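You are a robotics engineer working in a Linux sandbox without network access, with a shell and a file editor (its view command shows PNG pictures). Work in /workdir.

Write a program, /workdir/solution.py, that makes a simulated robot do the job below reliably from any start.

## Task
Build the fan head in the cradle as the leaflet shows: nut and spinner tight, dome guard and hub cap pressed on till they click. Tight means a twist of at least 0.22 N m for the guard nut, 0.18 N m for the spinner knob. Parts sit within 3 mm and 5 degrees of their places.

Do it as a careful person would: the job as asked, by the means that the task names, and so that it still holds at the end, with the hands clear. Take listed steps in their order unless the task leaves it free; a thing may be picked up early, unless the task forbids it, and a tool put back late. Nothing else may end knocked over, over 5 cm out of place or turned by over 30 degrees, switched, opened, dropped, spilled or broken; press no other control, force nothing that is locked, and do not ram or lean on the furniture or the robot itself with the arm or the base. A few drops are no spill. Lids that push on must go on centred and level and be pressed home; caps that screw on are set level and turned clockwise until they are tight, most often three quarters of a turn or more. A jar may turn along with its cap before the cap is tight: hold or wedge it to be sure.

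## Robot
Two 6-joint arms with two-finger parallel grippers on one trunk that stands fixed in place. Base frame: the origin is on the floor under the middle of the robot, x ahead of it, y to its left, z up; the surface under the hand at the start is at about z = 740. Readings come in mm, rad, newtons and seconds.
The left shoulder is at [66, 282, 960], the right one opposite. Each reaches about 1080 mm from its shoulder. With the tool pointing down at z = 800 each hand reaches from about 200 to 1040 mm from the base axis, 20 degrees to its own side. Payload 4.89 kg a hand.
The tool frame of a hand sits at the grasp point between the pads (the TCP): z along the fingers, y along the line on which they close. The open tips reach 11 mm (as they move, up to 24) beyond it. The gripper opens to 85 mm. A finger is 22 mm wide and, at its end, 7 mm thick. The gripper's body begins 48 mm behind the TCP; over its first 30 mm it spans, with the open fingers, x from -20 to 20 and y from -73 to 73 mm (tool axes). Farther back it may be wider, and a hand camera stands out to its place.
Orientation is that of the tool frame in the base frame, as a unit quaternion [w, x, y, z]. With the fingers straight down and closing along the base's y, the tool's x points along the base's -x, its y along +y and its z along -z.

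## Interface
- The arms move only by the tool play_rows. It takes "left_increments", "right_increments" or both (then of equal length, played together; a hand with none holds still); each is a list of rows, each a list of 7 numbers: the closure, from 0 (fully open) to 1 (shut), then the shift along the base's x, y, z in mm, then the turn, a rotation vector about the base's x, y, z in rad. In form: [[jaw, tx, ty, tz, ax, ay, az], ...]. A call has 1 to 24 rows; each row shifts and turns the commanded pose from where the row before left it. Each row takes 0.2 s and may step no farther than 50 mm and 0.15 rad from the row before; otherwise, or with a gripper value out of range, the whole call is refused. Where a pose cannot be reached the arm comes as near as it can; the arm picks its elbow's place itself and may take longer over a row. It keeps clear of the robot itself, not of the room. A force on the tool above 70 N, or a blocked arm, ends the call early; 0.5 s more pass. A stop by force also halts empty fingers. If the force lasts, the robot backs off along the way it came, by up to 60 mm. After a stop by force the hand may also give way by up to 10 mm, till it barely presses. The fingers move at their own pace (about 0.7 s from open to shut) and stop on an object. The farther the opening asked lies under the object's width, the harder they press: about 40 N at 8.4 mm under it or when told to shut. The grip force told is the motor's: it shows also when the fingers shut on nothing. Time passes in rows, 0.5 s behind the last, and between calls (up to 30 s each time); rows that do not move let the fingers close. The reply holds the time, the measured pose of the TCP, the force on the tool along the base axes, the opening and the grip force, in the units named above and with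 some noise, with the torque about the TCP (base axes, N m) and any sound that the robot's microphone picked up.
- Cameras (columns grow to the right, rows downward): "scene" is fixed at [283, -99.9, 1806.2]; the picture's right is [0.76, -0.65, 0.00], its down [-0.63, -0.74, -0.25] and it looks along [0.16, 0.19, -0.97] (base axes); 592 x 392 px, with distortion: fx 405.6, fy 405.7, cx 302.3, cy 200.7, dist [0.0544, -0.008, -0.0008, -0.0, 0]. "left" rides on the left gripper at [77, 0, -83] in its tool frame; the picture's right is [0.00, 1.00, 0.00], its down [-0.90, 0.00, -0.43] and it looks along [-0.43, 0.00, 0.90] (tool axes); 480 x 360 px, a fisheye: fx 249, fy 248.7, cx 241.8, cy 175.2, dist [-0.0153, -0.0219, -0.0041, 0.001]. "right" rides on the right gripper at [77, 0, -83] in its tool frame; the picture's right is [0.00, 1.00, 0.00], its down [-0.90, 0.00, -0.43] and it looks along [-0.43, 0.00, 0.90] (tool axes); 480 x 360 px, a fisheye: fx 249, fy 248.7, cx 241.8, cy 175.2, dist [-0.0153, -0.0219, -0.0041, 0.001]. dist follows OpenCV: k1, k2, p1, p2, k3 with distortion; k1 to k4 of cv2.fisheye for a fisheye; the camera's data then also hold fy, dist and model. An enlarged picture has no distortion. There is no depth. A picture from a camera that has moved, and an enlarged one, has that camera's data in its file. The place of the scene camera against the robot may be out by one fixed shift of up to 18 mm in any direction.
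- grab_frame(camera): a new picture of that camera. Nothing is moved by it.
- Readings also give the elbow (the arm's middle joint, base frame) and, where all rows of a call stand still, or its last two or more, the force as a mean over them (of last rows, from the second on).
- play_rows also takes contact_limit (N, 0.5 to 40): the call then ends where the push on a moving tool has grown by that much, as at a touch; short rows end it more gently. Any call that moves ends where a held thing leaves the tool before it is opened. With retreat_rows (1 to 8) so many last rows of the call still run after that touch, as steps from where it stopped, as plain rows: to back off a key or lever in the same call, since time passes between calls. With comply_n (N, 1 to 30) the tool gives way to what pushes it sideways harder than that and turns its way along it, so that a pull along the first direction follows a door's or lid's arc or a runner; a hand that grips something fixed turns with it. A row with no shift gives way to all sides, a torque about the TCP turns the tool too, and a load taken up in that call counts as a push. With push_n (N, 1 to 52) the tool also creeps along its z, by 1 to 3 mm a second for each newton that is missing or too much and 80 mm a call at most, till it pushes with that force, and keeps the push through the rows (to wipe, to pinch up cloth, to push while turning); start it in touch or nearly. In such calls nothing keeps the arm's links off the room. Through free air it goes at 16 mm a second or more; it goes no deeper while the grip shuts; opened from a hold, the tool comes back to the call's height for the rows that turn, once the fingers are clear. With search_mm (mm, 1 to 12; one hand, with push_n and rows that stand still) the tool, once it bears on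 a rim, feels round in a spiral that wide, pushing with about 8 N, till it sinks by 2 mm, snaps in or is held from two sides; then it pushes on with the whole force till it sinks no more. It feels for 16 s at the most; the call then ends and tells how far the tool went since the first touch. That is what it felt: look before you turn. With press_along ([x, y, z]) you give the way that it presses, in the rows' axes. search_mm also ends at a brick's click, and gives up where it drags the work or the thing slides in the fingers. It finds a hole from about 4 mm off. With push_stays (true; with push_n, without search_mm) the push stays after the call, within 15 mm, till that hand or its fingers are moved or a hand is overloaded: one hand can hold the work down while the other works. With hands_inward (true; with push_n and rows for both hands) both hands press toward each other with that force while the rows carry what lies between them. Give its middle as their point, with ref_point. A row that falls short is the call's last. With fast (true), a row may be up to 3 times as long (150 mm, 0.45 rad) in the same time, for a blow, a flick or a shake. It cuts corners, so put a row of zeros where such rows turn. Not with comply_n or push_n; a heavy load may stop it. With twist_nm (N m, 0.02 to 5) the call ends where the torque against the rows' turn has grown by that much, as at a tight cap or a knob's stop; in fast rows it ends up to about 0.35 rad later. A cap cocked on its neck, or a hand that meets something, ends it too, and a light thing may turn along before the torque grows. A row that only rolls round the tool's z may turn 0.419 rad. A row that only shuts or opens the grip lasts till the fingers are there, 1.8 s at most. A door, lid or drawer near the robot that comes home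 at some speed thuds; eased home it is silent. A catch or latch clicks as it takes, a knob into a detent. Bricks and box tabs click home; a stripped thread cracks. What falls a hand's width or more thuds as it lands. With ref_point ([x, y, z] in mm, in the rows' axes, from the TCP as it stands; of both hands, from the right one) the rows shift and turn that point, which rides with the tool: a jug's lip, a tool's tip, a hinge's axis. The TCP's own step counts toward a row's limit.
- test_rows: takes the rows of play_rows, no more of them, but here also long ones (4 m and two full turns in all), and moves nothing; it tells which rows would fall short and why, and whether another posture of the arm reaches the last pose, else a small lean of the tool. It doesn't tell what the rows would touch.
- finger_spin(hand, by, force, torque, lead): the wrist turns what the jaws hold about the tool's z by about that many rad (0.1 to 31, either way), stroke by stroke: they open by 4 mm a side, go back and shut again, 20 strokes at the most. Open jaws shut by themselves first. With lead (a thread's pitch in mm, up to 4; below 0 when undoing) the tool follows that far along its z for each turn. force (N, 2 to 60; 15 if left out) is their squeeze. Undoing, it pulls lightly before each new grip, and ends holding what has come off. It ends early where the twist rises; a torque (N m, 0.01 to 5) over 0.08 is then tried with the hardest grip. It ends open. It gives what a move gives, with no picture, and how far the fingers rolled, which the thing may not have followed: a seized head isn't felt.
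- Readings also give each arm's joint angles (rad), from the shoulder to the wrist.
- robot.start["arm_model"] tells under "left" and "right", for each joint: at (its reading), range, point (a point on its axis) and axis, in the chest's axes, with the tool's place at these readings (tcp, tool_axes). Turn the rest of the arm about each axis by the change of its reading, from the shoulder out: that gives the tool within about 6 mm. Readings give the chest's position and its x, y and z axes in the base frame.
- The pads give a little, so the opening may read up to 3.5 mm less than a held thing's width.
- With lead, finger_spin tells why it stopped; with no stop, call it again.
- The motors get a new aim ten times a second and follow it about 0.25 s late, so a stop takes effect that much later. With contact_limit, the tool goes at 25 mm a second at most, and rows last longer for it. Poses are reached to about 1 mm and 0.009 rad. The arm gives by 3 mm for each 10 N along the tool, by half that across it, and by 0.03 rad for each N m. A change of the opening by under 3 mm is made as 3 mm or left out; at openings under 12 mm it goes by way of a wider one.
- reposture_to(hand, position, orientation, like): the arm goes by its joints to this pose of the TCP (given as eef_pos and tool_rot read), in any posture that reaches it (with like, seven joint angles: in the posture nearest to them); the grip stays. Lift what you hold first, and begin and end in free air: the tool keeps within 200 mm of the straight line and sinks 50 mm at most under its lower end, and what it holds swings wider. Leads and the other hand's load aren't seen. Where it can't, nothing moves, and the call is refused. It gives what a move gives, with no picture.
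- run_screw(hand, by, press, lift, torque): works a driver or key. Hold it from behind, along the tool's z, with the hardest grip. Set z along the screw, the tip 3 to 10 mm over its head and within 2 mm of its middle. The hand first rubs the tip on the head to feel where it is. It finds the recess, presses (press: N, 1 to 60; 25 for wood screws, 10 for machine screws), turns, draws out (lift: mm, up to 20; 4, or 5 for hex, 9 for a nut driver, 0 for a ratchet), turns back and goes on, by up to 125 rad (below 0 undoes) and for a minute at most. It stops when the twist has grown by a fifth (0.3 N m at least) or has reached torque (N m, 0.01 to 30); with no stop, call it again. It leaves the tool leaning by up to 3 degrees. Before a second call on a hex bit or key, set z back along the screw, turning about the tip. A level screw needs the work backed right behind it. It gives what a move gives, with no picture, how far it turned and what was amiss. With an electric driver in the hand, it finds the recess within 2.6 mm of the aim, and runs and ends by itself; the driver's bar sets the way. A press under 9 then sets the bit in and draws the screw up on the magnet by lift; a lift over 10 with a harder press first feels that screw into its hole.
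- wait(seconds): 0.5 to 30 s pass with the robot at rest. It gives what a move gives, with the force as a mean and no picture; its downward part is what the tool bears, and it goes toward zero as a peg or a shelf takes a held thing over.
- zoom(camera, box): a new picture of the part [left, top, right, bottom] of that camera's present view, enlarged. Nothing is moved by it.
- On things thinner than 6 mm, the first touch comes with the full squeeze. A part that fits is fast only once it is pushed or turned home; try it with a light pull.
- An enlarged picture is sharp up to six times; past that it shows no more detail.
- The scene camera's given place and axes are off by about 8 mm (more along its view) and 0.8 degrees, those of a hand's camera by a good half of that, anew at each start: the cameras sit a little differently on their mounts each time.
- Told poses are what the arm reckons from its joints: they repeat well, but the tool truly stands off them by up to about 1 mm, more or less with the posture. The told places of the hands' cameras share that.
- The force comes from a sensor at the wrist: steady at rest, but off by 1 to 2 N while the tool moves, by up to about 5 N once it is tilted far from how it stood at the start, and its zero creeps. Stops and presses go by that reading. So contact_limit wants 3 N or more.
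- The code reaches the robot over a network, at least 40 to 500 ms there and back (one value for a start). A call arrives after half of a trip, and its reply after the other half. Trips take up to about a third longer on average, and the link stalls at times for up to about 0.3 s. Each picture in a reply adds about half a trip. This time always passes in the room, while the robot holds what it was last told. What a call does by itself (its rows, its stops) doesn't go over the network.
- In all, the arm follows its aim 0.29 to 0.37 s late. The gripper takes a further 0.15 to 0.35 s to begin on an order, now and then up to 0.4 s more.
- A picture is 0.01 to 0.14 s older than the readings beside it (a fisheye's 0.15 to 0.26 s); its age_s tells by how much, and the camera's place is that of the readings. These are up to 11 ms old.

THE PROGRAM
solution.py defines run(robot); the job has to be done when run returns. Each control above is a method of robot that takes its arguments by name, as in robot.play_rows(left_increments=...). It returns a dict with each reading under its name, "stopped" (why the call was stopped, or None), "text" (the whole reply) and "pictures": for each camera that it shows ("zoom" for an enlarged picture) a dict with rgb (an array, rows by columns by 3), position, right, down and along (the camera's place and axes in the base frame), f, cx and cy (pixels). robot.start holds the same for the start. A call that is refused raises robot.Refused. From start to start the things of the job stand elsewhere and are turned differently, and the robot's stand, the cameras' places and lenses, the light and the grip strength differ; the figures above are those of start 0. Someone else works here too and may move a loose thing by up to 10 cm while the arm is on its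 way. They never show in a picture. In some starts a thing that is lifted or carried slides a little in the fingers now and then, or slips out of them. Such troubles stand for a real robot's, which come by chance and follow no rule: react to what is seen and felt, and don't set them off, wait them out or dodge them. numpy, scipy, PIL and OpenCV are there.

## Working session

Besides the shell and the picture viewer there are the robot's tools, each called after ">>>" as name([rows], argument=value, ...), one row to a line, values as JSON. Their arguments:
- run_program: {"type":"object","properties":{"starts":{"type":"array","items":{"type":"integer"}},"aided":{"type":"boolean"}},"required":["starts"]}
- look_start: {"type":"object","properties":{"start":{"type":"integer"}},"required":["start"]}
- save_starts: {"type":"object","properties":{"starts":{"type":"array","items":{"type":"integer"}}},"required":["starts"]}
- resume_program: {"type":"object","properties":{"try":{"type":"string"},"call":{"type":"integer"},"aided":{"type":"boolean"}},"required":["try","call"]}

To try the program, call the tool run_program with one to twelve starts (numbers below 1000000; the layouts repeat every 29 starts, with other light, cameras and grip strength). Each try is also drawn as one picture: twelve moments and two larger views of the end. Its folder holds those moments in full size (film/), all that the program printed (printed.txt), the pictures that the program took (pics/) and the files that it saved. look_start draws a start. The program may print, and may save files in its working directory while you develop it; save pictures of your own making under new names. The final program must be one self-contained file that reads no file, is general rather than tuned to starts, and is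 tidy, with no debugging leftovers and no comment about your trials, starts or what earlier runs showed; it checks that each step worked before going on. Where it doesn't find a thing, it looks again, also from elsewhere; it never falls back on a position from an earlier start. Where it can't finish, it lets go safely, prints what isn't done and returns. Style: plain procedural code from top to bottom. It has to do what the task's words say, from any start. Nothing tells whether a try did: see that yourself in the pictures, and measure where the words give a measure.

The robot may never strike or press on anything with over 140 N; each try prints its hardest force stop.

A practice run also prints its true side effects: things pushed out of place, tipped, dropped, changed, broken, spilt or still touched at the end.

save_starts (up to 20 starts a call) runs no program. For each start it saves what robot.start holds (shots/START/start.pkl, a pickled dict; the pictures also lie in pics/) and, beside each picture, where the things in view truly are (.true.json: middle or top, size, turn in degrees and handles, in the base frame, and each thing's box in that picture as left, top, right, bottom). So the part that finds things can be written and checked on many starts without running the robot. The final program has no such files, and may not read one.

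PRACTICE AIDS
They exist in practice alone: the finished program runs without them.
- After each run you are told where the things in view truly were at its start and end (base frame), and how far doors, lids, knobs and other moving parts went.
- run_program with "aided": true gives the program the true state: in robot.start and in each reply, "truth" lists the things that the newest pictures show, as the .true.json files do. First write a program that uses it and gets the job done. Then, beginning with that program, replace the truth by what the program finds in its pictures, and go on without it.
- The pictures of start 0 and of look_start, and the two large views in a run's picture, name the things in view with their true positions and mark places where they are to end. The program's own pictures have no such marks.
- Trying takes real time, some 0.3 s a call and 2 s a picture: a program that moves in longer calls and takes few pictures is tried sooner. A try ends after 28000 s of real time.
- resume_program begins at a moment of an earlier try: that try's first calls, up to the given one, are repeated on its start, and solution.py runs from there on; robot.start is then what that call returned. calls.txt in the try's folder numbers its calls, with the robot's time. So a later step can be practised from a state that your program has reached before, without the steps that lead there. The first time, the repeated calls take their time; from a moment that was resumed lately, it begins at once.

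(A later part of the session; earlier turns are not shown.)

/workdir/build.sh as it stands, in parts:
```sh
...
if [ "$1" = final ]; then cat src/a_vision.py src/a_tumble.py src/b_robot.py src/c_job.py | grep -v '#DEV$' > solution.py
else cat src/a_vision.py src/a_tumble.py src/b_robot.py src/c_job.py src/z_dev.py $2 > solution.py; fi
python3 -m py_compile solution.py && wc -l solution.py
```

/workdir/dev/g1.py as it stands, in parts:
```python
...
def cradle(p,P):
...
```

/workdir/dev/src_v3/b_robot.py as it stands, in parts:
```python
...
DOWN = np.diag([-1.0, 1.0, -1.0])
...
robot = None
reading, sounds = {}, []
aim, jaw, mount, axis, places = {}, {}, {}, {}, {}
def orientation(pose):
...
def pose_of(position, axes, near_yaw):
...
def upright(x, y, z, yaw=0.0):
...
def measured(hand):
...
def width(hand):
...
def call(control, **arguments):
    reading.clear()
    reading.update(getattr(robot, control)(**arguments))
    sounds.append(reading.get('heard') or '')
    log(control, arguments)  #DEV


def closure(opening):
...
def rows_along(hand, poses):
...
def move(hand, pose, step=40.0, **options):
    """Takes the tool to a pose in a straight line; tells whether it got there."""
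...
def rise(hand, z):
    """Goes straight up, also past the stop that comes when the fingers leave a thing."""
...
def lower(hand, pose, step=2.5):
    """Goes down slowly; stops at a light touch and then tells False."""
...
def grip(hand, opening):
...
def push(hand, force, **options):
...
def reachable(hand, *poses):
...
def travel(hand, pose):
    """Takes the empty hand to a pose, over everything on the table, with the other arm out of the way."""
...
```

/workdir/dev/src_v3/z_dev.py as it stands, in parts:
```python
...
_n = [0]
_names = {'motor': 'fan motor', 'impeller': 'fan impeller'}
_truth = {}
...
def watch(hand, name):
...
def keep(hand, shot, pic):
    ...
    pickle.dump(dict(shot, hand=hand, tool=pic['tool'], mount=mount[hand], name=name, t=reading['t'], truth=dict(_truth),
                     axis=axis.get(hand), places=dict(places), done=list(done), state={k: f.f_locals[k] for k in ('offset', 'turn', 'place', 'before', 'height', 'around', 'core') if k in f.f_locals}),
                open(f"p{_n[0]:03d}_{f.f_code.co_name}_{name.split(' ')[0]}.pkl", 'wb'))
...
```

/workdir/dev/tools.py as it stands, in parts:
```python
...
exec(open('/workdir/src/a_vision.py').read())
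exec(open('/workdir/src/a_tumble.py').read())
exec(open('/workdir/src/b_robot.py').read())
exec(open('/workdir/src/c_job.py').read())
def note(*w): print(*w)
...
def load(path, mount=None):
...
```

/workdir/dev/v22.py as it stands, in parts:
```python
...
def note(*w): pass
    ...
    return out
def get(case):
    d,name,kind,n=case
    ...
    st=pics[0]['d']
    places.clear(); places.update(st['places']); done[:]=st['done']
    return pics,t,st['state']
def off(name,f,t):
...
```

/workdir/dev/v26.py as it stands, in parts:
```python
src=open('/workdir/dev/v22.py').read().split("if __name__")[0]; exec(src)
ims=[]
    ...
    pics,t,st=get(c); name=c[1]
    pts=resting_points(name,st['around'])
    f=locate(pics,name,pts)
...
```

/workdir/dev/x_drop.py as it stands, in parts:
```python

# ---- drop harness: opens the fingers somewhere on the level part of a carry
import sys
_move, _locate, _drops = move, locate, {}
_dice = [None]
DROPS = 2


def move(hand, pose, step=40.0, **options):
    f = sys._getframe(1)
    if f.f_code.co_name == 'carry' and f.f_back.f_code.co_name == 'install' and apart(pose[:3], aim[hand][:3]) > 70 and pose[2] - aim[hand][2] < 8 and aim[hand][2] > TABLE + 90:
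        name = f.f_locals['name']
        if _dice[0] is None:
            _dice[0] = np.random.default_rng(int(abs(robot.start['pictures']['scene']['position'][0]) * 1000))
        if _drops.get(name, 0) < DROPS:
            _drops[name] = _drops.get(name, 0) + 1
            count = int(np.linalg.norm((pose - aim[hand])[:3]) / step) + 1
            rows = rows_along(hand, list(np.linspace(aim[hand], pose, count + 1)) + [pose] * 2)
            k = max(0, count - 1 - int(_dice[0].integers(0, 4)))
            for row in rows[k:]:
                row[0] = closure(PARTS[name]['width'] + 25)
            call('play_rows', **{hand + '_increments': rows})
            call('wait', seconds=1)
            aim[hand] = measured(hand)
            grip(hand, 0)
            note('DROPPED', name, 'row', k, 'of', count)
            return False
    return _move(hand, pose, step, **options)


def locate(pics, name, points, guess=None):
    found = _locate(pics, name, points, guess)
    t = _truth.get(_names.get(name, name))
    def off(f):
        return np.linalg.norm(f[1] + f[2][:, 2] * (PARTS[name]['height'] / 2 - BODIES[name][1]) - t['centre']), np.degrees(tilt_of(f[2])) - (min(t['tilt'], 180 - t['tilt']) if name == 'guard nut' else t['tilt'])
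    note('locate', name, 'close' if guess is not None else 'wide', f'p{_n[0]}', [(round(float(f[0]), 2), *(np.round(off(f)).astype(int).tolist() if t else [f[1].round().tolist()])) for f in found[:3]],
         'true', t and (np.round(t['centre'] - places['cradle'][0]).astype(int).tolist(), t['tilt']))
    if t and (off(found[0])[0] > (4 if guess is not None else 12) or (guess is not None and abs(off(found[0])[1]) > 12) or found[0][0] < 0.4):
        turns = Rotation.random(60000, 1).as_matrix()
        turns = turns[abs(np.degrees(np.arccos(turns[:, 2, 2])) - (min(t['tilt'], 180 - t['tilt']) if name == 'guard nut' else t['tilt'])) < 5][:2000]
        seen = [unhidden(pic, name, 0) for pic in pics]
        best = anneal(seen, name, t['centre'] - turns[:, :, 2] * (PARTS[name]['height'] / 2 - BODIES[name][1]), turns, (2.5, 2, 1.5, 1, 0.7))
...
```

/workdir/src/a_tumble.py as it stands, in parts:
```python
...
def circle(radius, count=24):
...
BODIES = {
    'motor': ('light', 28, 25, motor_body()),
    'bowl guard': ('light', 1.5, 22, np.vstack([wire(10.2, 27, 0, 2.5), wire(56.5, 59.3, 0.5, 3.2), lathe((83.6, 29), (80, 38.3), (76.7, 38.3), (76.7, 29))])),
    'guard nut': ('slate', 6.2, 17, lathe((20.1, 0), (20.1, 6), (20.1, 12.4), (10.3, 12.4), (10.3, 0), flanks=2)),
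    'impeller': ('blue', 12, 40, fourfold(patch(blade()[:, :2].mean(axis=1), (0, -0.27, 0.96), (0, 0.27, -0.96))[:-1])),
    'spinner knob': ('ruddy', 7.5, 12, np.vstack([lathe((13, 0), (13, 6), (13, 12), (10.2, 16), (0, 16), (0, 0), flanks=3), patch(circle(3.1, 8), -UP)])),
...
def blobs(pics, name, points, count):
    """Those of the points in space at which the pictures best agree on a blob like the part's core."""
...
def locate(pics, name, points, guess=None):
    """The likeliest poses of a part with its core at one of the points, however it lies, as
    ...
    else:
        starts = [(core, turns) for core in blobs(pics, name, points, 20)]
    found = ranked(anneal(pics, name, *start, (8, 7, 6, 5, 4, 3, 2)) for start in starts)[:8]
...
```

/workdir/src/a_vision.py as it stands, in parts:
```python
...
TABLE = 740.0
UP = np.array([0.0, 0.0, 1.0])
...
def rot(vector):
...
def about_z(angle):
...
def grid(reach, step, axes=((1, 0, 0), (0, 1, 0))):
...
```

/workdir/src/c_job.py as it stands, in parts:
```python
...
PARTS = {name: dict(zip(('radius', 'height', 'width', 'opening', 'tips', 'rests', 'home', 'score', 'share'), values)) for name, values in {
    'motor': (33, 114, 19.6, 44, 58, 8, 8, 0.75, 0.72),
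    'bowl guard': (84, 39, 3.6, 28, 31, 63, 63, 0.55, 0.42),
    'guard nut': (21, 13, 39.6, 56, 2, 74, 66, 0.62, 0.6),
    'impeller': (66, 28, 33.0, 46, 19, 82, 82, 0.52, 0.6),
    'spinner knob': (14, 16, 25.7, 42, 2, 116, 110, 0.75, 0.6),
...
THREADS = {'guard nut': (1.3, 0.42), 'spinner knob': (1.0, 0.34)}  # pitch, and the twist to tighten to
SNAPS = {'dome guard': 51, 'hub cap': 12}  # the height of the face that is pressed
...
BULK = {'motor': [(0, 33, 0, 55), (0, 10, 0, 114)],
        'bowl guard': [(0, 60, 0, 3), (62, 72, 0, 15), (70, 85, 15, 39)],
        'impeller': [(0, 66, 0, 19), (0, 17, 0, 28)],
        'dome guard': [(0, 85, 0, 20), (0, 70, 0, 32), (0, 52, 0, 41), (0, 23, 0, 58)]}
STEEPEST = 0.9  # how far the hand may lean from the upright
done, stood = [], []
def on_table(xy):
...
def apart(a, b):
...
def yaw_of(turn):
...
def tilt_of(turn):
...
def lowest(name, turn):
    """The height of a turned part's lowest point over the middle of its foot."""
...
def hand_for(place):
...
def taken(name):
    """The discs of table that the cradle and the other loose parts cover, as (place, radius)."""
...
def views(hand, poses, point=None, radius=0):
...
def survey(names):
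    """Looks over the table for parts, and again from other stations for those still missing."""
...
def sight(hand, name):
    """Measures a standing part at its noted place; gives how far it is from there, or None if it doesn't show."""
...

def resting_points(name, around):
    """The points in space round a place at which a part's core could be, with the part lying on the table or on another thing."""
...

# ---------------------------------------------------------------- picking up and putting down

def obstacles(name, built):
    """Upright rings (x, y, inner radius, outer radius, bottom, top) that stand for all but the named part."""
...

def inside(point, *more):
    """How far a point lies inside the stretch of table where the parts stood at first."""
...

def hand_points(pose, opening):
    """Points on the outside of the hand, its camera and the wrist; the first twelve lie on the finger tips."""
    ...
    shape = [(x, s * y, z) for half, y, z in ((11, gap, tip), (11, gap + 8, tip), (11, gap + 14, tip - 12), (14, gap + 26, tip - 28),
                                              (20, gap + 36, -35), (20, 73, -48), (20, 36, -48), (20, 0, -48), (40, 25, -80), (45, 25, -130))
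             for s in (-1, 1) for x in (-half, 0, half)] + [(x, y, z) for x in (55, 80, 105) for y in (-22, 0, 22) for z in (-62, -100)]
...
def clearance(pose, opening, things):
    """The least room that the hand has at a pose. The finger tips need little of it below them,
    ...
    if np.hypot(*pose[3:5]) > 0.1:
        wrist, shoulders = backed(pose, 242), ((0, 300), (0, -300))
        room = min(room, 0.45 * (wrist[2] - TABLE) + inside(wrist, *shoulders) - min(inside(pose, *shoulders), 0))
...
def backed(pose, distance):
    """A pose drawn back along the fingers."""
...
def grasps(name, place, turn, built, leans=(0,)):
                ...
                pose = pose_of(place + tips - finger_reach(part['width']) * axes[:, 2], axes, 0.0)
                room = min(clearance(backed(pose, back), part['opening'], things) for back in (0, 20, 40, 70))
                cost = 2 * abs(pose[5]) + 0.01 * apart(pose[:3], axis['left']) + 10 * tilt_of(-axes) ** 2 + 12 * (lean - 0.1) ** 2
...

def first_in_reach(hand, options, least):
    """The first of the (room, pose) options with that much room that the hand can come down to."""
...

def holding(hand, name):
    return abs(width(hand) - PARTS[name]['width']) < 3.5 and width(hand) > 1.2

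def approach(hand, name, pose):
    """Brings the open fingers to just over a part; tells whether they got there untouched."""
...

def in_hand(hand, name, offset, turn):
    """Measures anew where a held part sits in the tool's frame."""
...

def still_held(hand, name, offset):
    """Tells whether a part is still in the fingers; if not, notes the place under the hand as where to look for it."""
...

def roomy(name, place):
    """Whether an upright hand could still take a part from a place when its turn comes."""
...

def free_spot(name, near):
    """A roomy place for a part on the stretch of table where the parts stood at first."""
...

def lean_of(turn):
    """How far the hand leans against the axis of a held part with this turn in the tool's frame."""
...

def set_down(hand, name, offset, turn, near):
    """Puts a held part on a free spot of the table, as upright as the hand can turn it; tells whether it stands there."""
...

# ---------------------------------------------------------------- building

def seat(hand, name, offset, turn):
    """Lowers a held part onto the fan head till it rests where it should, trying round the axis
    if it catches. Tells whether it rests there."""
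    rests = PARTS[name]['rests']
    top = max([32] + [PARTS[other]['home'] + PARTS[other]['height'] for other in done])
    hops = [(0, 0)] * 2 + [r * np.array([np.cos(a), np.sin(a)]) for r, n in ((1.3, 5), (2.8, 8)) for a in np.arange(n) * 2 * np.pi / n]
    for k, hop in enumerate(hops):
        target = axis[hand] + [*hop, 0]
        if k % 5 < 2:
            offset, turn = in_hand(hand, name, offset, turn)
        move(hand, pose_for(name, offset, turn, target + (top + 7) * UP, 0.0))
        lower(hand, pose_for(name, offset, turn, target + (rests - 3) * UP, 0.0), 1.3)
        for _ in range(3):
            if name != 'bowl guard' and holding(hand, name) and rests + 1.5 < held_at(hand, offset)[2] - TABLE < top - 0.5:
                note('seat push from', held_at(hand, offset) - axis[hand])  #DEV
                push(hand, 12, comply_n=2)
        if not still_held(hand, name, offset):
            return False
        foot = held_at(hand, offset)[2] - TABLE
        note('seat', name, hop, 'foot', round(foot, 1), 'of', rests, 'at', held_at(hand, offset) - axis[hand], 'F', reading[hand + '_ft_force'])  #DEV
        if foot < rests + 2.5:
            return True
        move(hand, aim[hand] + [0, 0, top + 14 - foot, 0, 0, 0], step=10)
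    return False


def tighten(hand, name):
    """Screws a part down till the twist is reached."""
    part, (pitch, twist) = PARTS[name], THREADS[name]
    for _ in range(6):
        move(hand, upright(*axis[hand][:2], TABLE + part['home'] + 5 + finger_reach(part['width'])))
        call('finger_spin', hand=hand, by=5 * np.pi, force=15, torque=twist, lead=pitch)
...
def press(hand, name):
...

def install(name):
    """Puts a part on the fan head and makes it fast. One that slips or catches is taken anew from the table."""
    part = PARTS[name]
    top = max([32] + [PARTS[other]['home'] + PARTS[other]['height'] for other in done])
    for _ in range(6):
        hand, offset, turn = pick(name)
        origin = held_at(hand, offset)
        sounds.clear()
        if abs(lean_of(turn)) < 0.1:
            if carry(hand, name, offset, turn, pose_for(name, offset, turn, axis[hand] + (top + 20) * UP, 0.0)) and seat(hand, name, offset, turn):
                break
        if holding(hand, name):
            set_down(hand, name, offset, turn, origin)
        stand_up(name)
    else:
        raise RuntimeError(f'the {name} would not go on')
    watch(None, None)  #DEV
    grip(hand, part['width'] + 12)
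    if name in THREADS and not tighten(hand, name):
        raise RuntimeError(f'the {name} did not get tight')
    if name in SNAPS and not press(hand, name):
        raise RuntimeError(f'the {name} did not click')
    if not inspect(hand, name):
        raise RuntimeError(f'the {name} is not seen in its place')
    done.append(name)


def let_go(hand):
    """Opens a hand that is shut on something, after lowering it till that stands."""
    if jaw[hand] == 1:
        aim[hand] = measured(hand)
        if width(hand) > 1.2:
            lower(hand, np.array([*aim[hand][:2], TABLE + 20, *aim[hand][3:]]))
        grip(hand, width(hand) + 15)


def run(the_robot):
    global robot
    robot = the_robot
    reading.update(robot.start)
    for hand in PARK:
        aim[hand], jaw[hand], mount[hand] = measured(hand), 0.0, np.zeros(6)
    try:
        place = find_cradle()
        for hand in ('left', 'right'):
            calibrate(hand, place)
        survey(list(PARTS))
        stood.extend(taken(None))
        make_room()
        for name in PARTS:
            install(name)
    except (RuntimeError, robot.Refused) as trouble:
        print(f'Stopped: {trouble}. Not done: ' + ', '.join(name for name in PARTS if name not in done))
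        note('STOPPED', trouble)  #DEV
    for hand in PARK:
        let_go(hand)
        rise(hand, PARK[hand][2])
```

View /workdir/dev/m1.png

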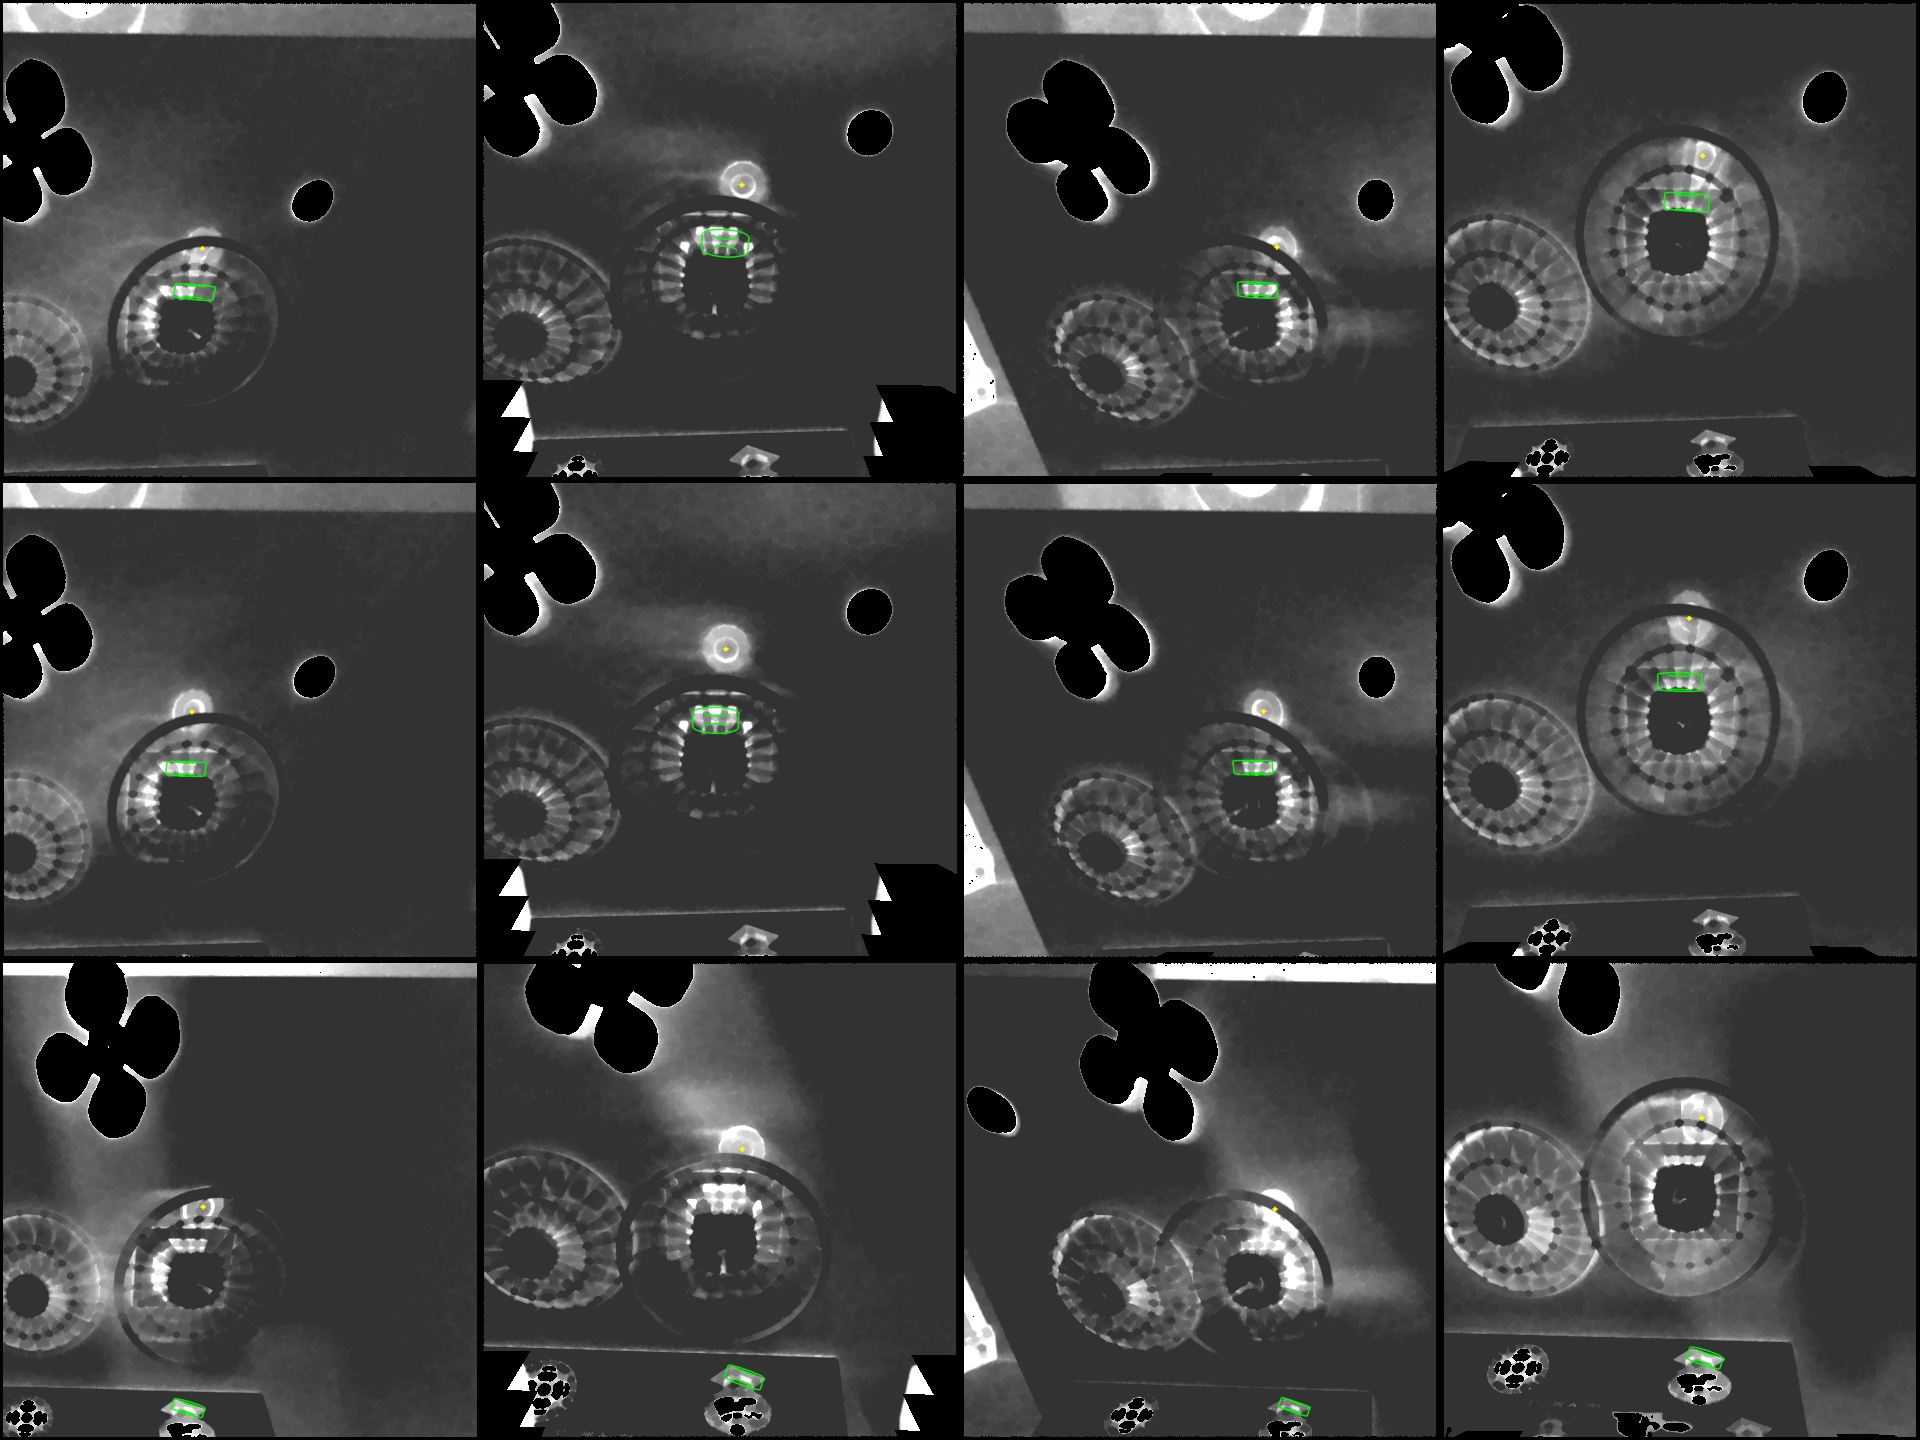

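```bash
cd /workdir; python3 - <<'E'
p='src/c_job.py'; s=open(p).read()
def swap(start, end, new):
    global s
    i=s.index(start); j=s.index(end,i) if end else len(s)
    s=s[:i]+new+s[j:]

swap("def resting_points(","# ---------------------------------------------------------------- picking",'''def stands(name):
    """Tells whether a part is seen standing on the table at about its noted place, which is then noted exactly."""
    place, turn = noted = places[name]
    if tilt_of(turn) > (0.06 if name in BULK else 0.25) or place[2] > TABLE + 6:
        return False
    hand = hand_for(place)
    jaw[hand] = closure(PARTS[name]['opening'] + 20)
    travel(hand, upright(max(place[0] - 15, 330), place[1], TABLE + (250 if inside(place) > -40 else 300)))
    places[name] = on_table(place), about_z(yaw_of(turn))
    if sight(hand, name) is None:
        places[name] = noted
    return places[name] is not noted


def resting_points(name, around, margin):
    """The points round a place at which a part's core could be, with the part lying on the table or on another thing."""
    spots, radius = around + grid(170, 4), PARTS[name]['radius']
    spots = spots[inside(spots) > -margin]
    x, y, inner, outer, bottom, top = obstacles(name, done).T
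    off = np.hypot(spots[:, :1] - x, spots[:, 1:2] - y)
    highest = (top * (off < outer + radius)).max(axis=1) + radius + BODIES[name][1]
    solid = (off > inner) & (off < outer + 12) & (bottom < 10) & (name in ('guard nut', 'hub cap'))
    least = (np.minimum(top + 6, 64) * solid).max(axis=1)
    return np.vstack([spots[(least < z) & (z < highest)] + z * UP for z in range(2, 180, 5)])


def seek(name, around, margin):
    """Looks for a part round a place, from high up and then from close by; gives its (score, core, turn)."""
    hand, points, best = hand_for(around), resting_points(name, around, margin), (0,)
    if len(points) < 2000:
        return best
    jaw[hand] = 0.0
    pics = views(hand, [upright(*(around + [x, y, 360])) for x, y in ((0, -110), (-90, 0), (0, 110), (50, 0))], around, 210)
    for score, core, turn in locate(pics, name, points)[:3]:
        if score > 0.25 and best[0] < 0.6:
            height = max(core[2] + 130, TABLE + (200 if inside(core) > -20 else 300))
            pics = views(hand, [upright(core[0] + x, core[1], height, yaw) for x, yaw in ((0, -1.3), (0, 0), (60, 0), (0, 1.3))],
                         core, PARTS[name]['radius'] * 1.2 + 25)
            best = max([best] + locate(pics, name, points, (core, turn)), key=lambda found: found[0])
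    return best


def find_again(name):
    """Finds a part that has moved or fallen, however it lies: round where it last was, then farther
    out. Tells whether it was found. The nut's faces look alike, so it is taken to have turned least."""
    last, last_turn = places[name]
    for margin in (70, 400):
        for station in ((0, 0), (0, 220), (0, -220), (-160, 110), (-160, -110), (160, 110), (160, -110)):
            score, *pose = seek(name, on_table(last) + [*station, 0], margin)
            if score > (0.38 if margin < 100 else 0.55):
                core, turn = pose
                if name == 'guard nut' and turn[:, 2] @ last_turn[:, 2] < 0:
                    turn = turn * [1, -1, -1]
                places[name] = core - BODIES[name][1] * turn[:, 2], turn
                return True
    return False


''')

swap("def inside(","def hand_points(",'''def inside(points, *more):
    """How far points lie inside the stretch of table where the parts stood at first; more discs may widen it."""
    ways = circle(1, 48)[:, :2].T
    reach = np.max([place[:2] @ ways + radius for place, radius in (*stood, *more)], axis=0)
    return (reach - points[..., :2] @ ways).min(axis=-1)


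''')
s=s.replace("wrist, shoulders = backed(pose, 242), ((0, 300), (0, -300))","wrist, shoulders = backed(pose, 242), [(on_table((0, y)), 0) for y in (-300, 300)]")
s=s.replace("(20, 73, -48), (20, 36, -48), (20, 0, -48), (40, 25, -80), (45, 25, -130))","(20, 73, -48), (20, 36, -48), (20, 0, -48), (20, 73, -78), (40, 25, -80), (45, 25, -130))")
s=s.replace("for back in (0, 20, 40, 70))","for back in (0, 20, 40, 70, 100))")

swap("def first_in_reach(","def holding(",'''def overhead(pose):
    """The pose from which the hand comes straight down to draw near another along its fingers."""
    start = backed(pose, 100)
    return np.array([*start[:2], max(start[2], TABLE + 240), *pose[3:]])


def first_in_reach(hand, options, least):
    """The first of the (room, pose) options with that much room that the hand can come down to."""
    for pose in [pose for room, pose in options if room > least and abs(pose[5]) < 3][:60]:
        if reachable(hand, overhead(pose), backed(pose, 100), pose):
            return pose


def choose_grasp(hand, name, avoided):
    """The handiest grasp that is in reach and has room, or else the least want of it. The hand leans
    against the part only where it has to, and keeps off the avoided poses."""
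    place, turn = places[name]
    most = 2.6 if name not in BULK else 1.4 if name == 'motor' else 0.6
    for most, least, unlike in (0 if tilt_of(turn) < 0.5 else most, 2, 0.5), (most, 2, 0.5), (most, -4, 0.5), (most, -50, 0.3):
        options = [(room, pose) for room, pose in grasps(name, place, turn, done, np.arange(-most, most + 0.1, 0.2))
                   if all(np.linalg.norm(pose[3:] - other[3:]) > unlike for other in avoided)]
        pose = first_in_reach(hand, options, least)
        if pose is not None:
            note('grasp', name, pose, 'room', next(r for r, p in options if p is pose))  #DEV
            return pose
    raise RuntimeError(f'there is no room for the hand at the {name}')


''')

swap("def approach(","def in_hand(",'''def take(name, standing, avoided):
    """One go at gripping a part at its noted place. Gives the hand, and the part's place and turn in
    the tool's frame; or None, and adds the pose that failed to the avoided ones."""
    part, place = PARTS[name], places[name][0]
    hand = hand_for(place)
    pose = choose_grasp(hand, name, avoided[-2:])
    jaw[hand] = closure(part['opening'])
    ready = (travel(hand, overhead(pose)) and lower(hand, backed(pose, 100), 10)
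             and lower(hand, backed(pose, part['height'] - part['tips'] + 14), 4))
    if ready and standing:
        moved = sight(hand, name)
        ready, shift = moved is not None and moved < 3, np.pad(places[name][0] - place, (0, 3))
        if ready:
            pose = pose + shift
            move(hand, aim[hand] + shift)
    if ready and (lower(hand, pose) or np.linalg.norm(measured(hand)[:3] - pose[:3]) < 5):
        grip(hand, 0)
        if holding(hand, name):
            tool, (place, turn) = measured(hand), places.pop(name)
            watch(hand, name)  #DEV
            return hand, (place - tool[:3]) @ orientation(tool), orientation(tool).T @ turn
        grip(hand, part['opening'])
    note('MISSED', name, ready, measured(hand) - pose, width(hand))  #DEV
    avoided.append(pose)
    move(hand, backed(aim[hand], 60))


def pick(name):
    """Takes a part off the table with an upright hand; gives the hand, and the part's place and turn in the tool's frame."""
    avoided = []
    for _ in range(8):
        if len(avoided) > 1 or not stands(name):
            stand_up(name)
        held = take(name, True, avoided)
        if held and abs(lean_of(held[2])) < 0.1:
            return held
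        if held:
            set_down(name, *held)
            avoided = []
    raise RuntimeError(f'the {name} could not be picked up')


''')

swap("def still_held(","def roomy(",'''def let_go(hand):
    """Opens a hand that is shut; if it holds something, only after lowering that till it stands."""
    if jaw[hand] == 1:
        aim[hand] = measured(hand)
        if width(hand) > 1.2:
            lower(hand, np.array([*aim[hand][:2], TABLE + 20, *aim[hand][3:]]))
        grip(hand, width(hand) + 20)


def still_held(hand, name, offset):
    """Tells whether a part is still in the fingers; if not, notes that it is to be looked for from there."""
    if holding(hand, name):
        return True
    note('SLIPPED', name, held_at(hand, offset))  #DEV
    watch(None, None)  #DEV
    places[name] = on_table(held_at(hand, offset)) + 50 * UP, np.eye(3)
    let_go(hand)
    return False


def carry(hand, name, offset, turn, goal):
    """Carries a held part, clear of all on the way, till the tool is at a pose; tells whether it is still held."""
    radius, centre, things = PARTS[name]['radius'], places['cradle'][0], obstacles(name, done)
    tool, start = aim[hand], held_at(hand, offset + BODIES[name][1] * turn[:, 2])
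    poses, room = [tool + [0, 0, 12, 0, 0, 0]], PARTS['bowl guard']['radius'] + radius + 11
    if 'bowl guard' in done and start[2] < TABLE + 60 and apart(start, centre) < room:
        poses.append(poses[0] + [*(start - centre)[:2] * (room / apart(start, centre) - 1), 0, 0, 0, 0])
    way = np.linspace(poses[-1], goal, 30)
    feet = np.array([pose[:3] + orientation(pose) @ offset for pose in way])
    dip = max(pose[2] - min(foot[2] + lowest(name, orientation(pose) @ turn), hand_points(pose, width(hand))[:, 2].min()) for pose, foot in zip(way, feet))
    slant = max(np.hypot(*tool[3:5]), np.hypot(*goal[3:5]))
    tops = [top for *at, _, outer, _, top in things if apart(feet[:, :2], at).min() < outer + radius + (100 if top > 60 else 20) + 150 * slant]
    height = max(goal[2], poses[0][2], TABLE + max(tops, default=0) + 15 + dip)
    for pose in (poses if len(poses) > 1 else []) + [np.array([*pose[:2], height, *pose[3:]]) for pose in (poses[-1], goal)]:
        arrived = move(hand, pose) or (holding(hand, name) and move(hand, pose, step=10))
        if not still_held(hand, name, offset):
            return False
        if not arrived:
            raise RuntimeError(f'the {name} could not be carried')
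    if height > goal[2] + 1:
        lower(hand, goal, 10)
    return still_held(hand, name, offset)


''')

swap("def free_spot(","def lean_of(",'''def free_spots(name, near):
    """A few roomy places for a part on the stretch of table where the parts stood at first, the best first."""
    centre, radius = places['cradle'][0], PARTS[name]['radius']
    spots = centre + grid(400, 10)
    spots = spots[(apart(spots, centre) > max(170, 100 + radius)) & (spots[:, 0] > 320)]
    room = np.min([apart(spots, place) - r for place, r in taken(name)], axis=0) - radius
    merit = 10 * np.minimum(room, 35) + 20 * np.minimum(inside(spots) - radius, 5) - apart(spots, near) - 1e5 * (room < 8)
    spots = spots[np.argsort(-merit)]
    for _ in range(4):
        spot = next((spot for spot in spots[:100] if roomy(name, spot)), spots[0])
        yield spot
        spots = spots[apart(spots, spot) > 60]


''')

swap("def set_down(","# ---------------------------------------------------------------- building",'''def release_pose(hand, name, offset, turn, spot):
    """The pose in which the hand rests a held part on a spot, as upright as it can turn it; None if there is no room."""
    things, lean, options = obstacles(name, done) * [1, 1, 1, 1, 0, 1], lean_of(turn), []
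    for kept in np.linspace(np.clip(lean, -STEEPEST, STEEPEST), 0, int(abs(lean) / 0.15) + 1):
        for yaw in np.radians(np.arange(-170, 171, 10)):
            axes = about_z(yaw) @ rot([0, kept, 0]) @ DOWN
            core = axes @ (offset + BODIES[name][1] * turn[:, 2])
            pose = pose_of(spot - [*core[:2], axes[2] @ offset + lowest(name, axes @ turn)], axes, 0.0)
            pose[2] += max(0, TABLE + 2 - hand_points(pose, PARTS[name]['width'])[:12, 2].min())
            room = clearance(pose, PARTS[name]['opening'], things)
            options.append((min(room, 20) + 30 * abs(kept) - abs(yaw) - abs(yaw - aim[hand][5]), room, pose))
    return first_in_reach(hand, [option[1:] for option in sorted(options, key=lambda option: -option[0])], 6)


def set_down(name, hand, offset, turn):
    """Puts a held part on a free spot of the table and notes how it was left."""
    for spot in free_spots(name, held_at(hand, offset)):
        pose = release_pose(hand, name, offset, turn, spot)
        note('set down', name, 'lean', lean_of(turn), 'at', pose)  #DEV
        if pose is None:
            continue
        if not carry(hand, name, offset, turn, pose + [0, 0, 20, 0, 0, 0]):
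            return
        lower(hand, pose - [0, 0, 8, 0, 0, 0], 1.5)
        if not still_held(hand, name, offset):
            return
        if measured(hand)[2] < pose[2] + 14:
            places[name] = on_table(held_at(hand, offset)), orientation(measured(hand)) @ turn
            watch(None, None)  #DEV
            grip(hand, PARTS[name]['opening'])
            rise(hand, TABLE + 200)
            return
    raise RuntimeError(f'there is no room to put the {name} down')


def stand_up(name):
    """Finds a part that has moved or fallen and, unless it stands on the table, stands it there."""
    avoided = []
    for _ in range(10):
        found = find_again(name)
        place = places[name][0] - places['cradle'][0]
        if name == 'spinner knob' and 'impeller' in done and (not found or (np.hypot(*place[:2]) < 80 and 55 < place[2] < 90)):
            return clear_bowl(name)
        if not found:
            return survey([name])
        if stands(name):
            return
        held = take(name, False, avoided)
        if held:
            set_down(name, *held)
            avoided = []
    raise RuntimeError(f'the {name} could not be stood up')


def clear_bowl(name):
    """Lifts the impeller off to get at a part that lies under its blades, and puts it back."""
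    done.remove('impeller')
    places['impeller'] = places['cradle'][0] + PARTS['impeller']['home'] * UP, np.eye(3)
    held = take('impeller', False, [])
    if not held:
        raise RuntimeError('the impeller could not be taken off')
    set_down('impeller', *held)
    stand_up(name)
    install('impeller')


def make_room():
    """Moves aside the parts that no hand could reach once the guards overhang the cradle."""
    for name in list(PARTS)[2:]:
        for _ in range(3):
            if roomy(name, places[name][0]):
                break
            note('moving', name, 'from', places[name][0])  #DEV
            set_down(name, *pick(name))
            if not stands(name):
                stand_up(name)


''')

swap("def seat(","def tighten(",'''def seat(hand, name, offset, turn):
    """Lowers a held part onto the fan head till it rests where it should, trying round the axis if it
    catches. Tells whether it 'rests', 'sinks' past that, 'catches' or has 'slipped' from the fingers."""
    rests = PARTS[name]['rests']
    top = max([32] + [PARTS[other]['home'] + PARTS[other]['height'] for other in done])
    if not carry(hand, name, offset, turn, pose_for(name, offset, turn, axis[hand] + (top + 20) * UP, 0.0)):
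        return 'slipped'
    hops = [(0, 0)] * 2 + [r * np.array([np.cos(a), np.sin(a)]) for r, n in ((1.3, 5), (2.8, 8)) for a in np.arange(n) * 2 * np.pi / n]
    for k, hop in enumerate(hops):
        target = axis[hand] + [*hop, 0]
        if k % 5 < 2:
            offset, turn = in_hand(hand, name, offset, turn)
        move(hand, pose_for(name, offset, turn, target + (top + 7) * UP, 0.0))
        lower(hand, pose_for(name, offset, turn, target + (rests - (7 if name == 'guard nut' else 3)) * UP, 0.0), 1.3)
        for _ in range(3):
            if name != 'bowl guard' and holding(hand, name) and rests + 1.5 < held_at(hand, offset)[2] - TABLE < top - 0.5:
                note('seat push from', held_at(hand, offset) - axis[hand])  #DEV
                push(hand, 12, comply_n=2)
        if not still_held(hand, name, offset):
            return 'slipped'
        foot = held_at(hand, offset)[2] - TABLE
        note('seat', name, hop, 'foot', round(foot, 1), 'of', rests, 'at', held_at(hand, offset) - axis[hand], 'F', reading[hand + '_ft_force'])  #DEV
        if rests - 5 < foot < rests + 2.5:
            return 'rests'
        move(hand, aim[hand] + [0, 0, top + 14 - foot, 0, 0, 0], step=10)
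        if foot < rests:
            return 'sinks'
    return 'catches'


''')

swap("def install(","def run(",'''def install(name):
    """Puts a part on the fan head and makes it fast. One that slips or catches is taken anew from the
    table; a nut that sinks past its thread is upside down and is turned over."""
    for _ in range(6):
        hand, offset, turn = pick(name)
        sounds.clear()
        outcome = seat(hand, name, offset, turn)
        if outcome == 'rests':
            break
        if outcome != 'slipped':
            set_down(name, hand, offset, turn)
        if outcome == 'sinks' and name == 'guard nut':
            places[name] = places[name][0], places[name][1] * [1, -1, -1]
        stand_up(name)
    else:
        raise RuntimeError(f'the {name} would not go on')
    watch(None, None)  #DEV
    grip(hand, PARTS[name]['width'] + 12)
    if name in THREADS and not tighten(hand, name):
        raise RuntimeError(f'the {name} did not get tight')
    if name in SNAPS and not press(hand, name):
        raise RuntimeError(f'the {name} did not click')
    if not inspect(hand, name):
        raise RuntimeError(f'the {name} is not seen in its place')
    done.append(name)


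''')
open(p,'w').write(s)

p='src/b_robot.py'; s=open(p).read()
s=s.replace('''    reading.clear()
    reading.update(getattr(robot, control)(**arguments))
''','''    reply = getattr(robot, control)(**arguments)
    reading.clear()
    reading.update(reply)
''')
open(p,'w').write(s)
p='src/a_tumble.py'; s=open(p).read()
s=s.replace("blobs(pics, name, points, 20)]","blobs(pics, name, points, 30)]")
open(p,'w').write(s)
E
grep -h "seat guard nut" runs/029_*/log.txt runs/030_*/log.txt runs/031_*/log.txt runs/034_*/log.txt | sed 's/.*foot//; s/of.*//' | sort -n | tr '\n' ' '
```

```text
 70.9   73.0   73.0   73.1   73.1   73.1   73.1   73.2   73.2   73.2   73.2   73.2   73.3   73.4   73.4   73.4   73.4   73.5   73.6   73.6   73.6   73.7   73.7   73.7  
```

```bash
cd /workdir; python3 - <<'E'
p='src/c_job.py'; s=open(p).read()
s=s.replace("if all(np.linalg.norm(pose[3:] - other[3:]) > unlike for other in avoided)]","if all(np.linalg.norm((pose - other) * np.repeat([0.02, 1], 3)) > unlike for other in avoided)]")
open(p,'w').write(s)
open('dev/x_drop.py','w').write('''

# ---- drop harness: opens the fingers somewhere on the level part of a carry
import sys
_move, _locate, _drops = move, locate, {}
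_dice = [None]
DROPS = {name: 1 for name in PARTS}


def move(hand, pose, step=40.0, **options):
    f = sys._getframe(1)
    if f.f_code.co_name == 'carry' and f.f_back.f_code.co_name == 'seat' and apart(pose[:3], aim[hand][:3]) > 70 and pose[2] - aim[hand][2] < 8 and aim[hand][2] > TABLE + 90:
        name = f.f_locals['name']
        if _dice[0] is None:
            _dice[0] = np.random.default_rng(int(abs(robot.start['pictures']['scene']['position'][0]) * 1000))
        if _drops.get(name, 0) < DROPS.get(name, 0):
            _drops[name] = _drops.get(name, 0) + 1
            change = pose - aim[hand]
            count = int(max(np.linalg.norm(change[:3]) / step, np.linalg.norm(change[3:]) / 0.13)) + 1
            rows = rows_along(hand, list(np.linspace(aim[hand], pose, count + 1)) + [pose] * 2)
            k = max(0, count - 1 - int(_dice[0].integers(0, 5)))
            for row in rows[k:]:
                row[0] = closure(PARTS[name]['width'] + 25)
            for first in range(0, len(rows), 24):
                call('play_rows', **{hand + '_increments': rows[first:first + 24]})
            jaw[hand] = rows[-1][0]
            call('wait', seconds=1)
            aim[hand] = measured(hand)
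            note('DROPPED', name, 'row', k, 'of', count)
            return False
    return _move(hand, pose, step, **options)


def locate(pics, name, points, guess=None):
    found = _locate(pics, name, points, guess)
    t = _truth.get(_names.get(name, name))
    def off(f):
        tilt = np.degrees(tilt_of(f[2]))
        return (np.linalg.norm(f[1] + f[2][:, 2] * (PARTS[name]['height'] / 2 - BODIES[name][1]) - t['centre']),
                min(tilt, 180 - tilt) - min(t['tilt'], 180 - t['tilt']) if name == 'guard nut' else tilt - t['tilt'])
    note('locate', name, 'close' if guess is not None else 'wide', f'p{_n[0]}', [(round(float(f[0]), 2), *(np.round(off(f)).astype(int).tolist() if t else [f[1].round().tolist()])) for f in found[:3]],
         'true', t and (np.round(t['centre'] - places['cradle'][0]).astype(int).tolist(), t['tilt']))
    return found
''')
p='src/z_dev.py'; s=open(p).read()
s=s.replace("('offset', 'turn', 'place', 'before', 'height', 'around', 'core')","('offset', 'turn', 'place', 'before', 'height', 'around', 'core', 'margin')")
open(p,'w').write(s)
p='dev/v22.py'; s=open(p).read()
s=s.replace("resting_points(name,st['around'])","resting_points(name,st['around'],st.get('margin',70))")
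s=s.replace("done[:]=st['done']","done[:]=st['done']\n    stood[:]=stood_of(d)")
s=s.replace("def get(case):","""def stood_of(d):
    for f in sorted(glob.glob(d+'/p[0-9]*_sight*')):
        pl=pickle.load(open(f,'rb'))['places']
        return [(v[0],PARTS[k]['radius'] if k in PARTS else 41) for k,v in pl.items()]
def get(case):""")
open(p,'w').write(s)
for p in ('dev/v24.py','dev/v26.py'):
    s=open(p).read().replace("resting_points(name,st['around'])","resting_points(name,st['around'],st.get('margin',70))"); open(p,'w').write(s)
E
export OMP_NUM_THREADS=1; python3 dev/v22.py '034_*' wide 'nut' 2>&1 | cut -c1-220; ./build.sh dev dev/x_drop.py
```

```text
034_start3 guard nut wide 99 [(0.31, 86, 86), (0.3, 115, 90), (0.28, 108, 81), (0.26, 12, 16)] [-73, 22, 6] 180
guard nut 11/12 score min/med (np.float64(0.43), np.float64(0.63)) false max 0.56 err mean [2.55 7.64] s 4.6
1328 solution.py
```

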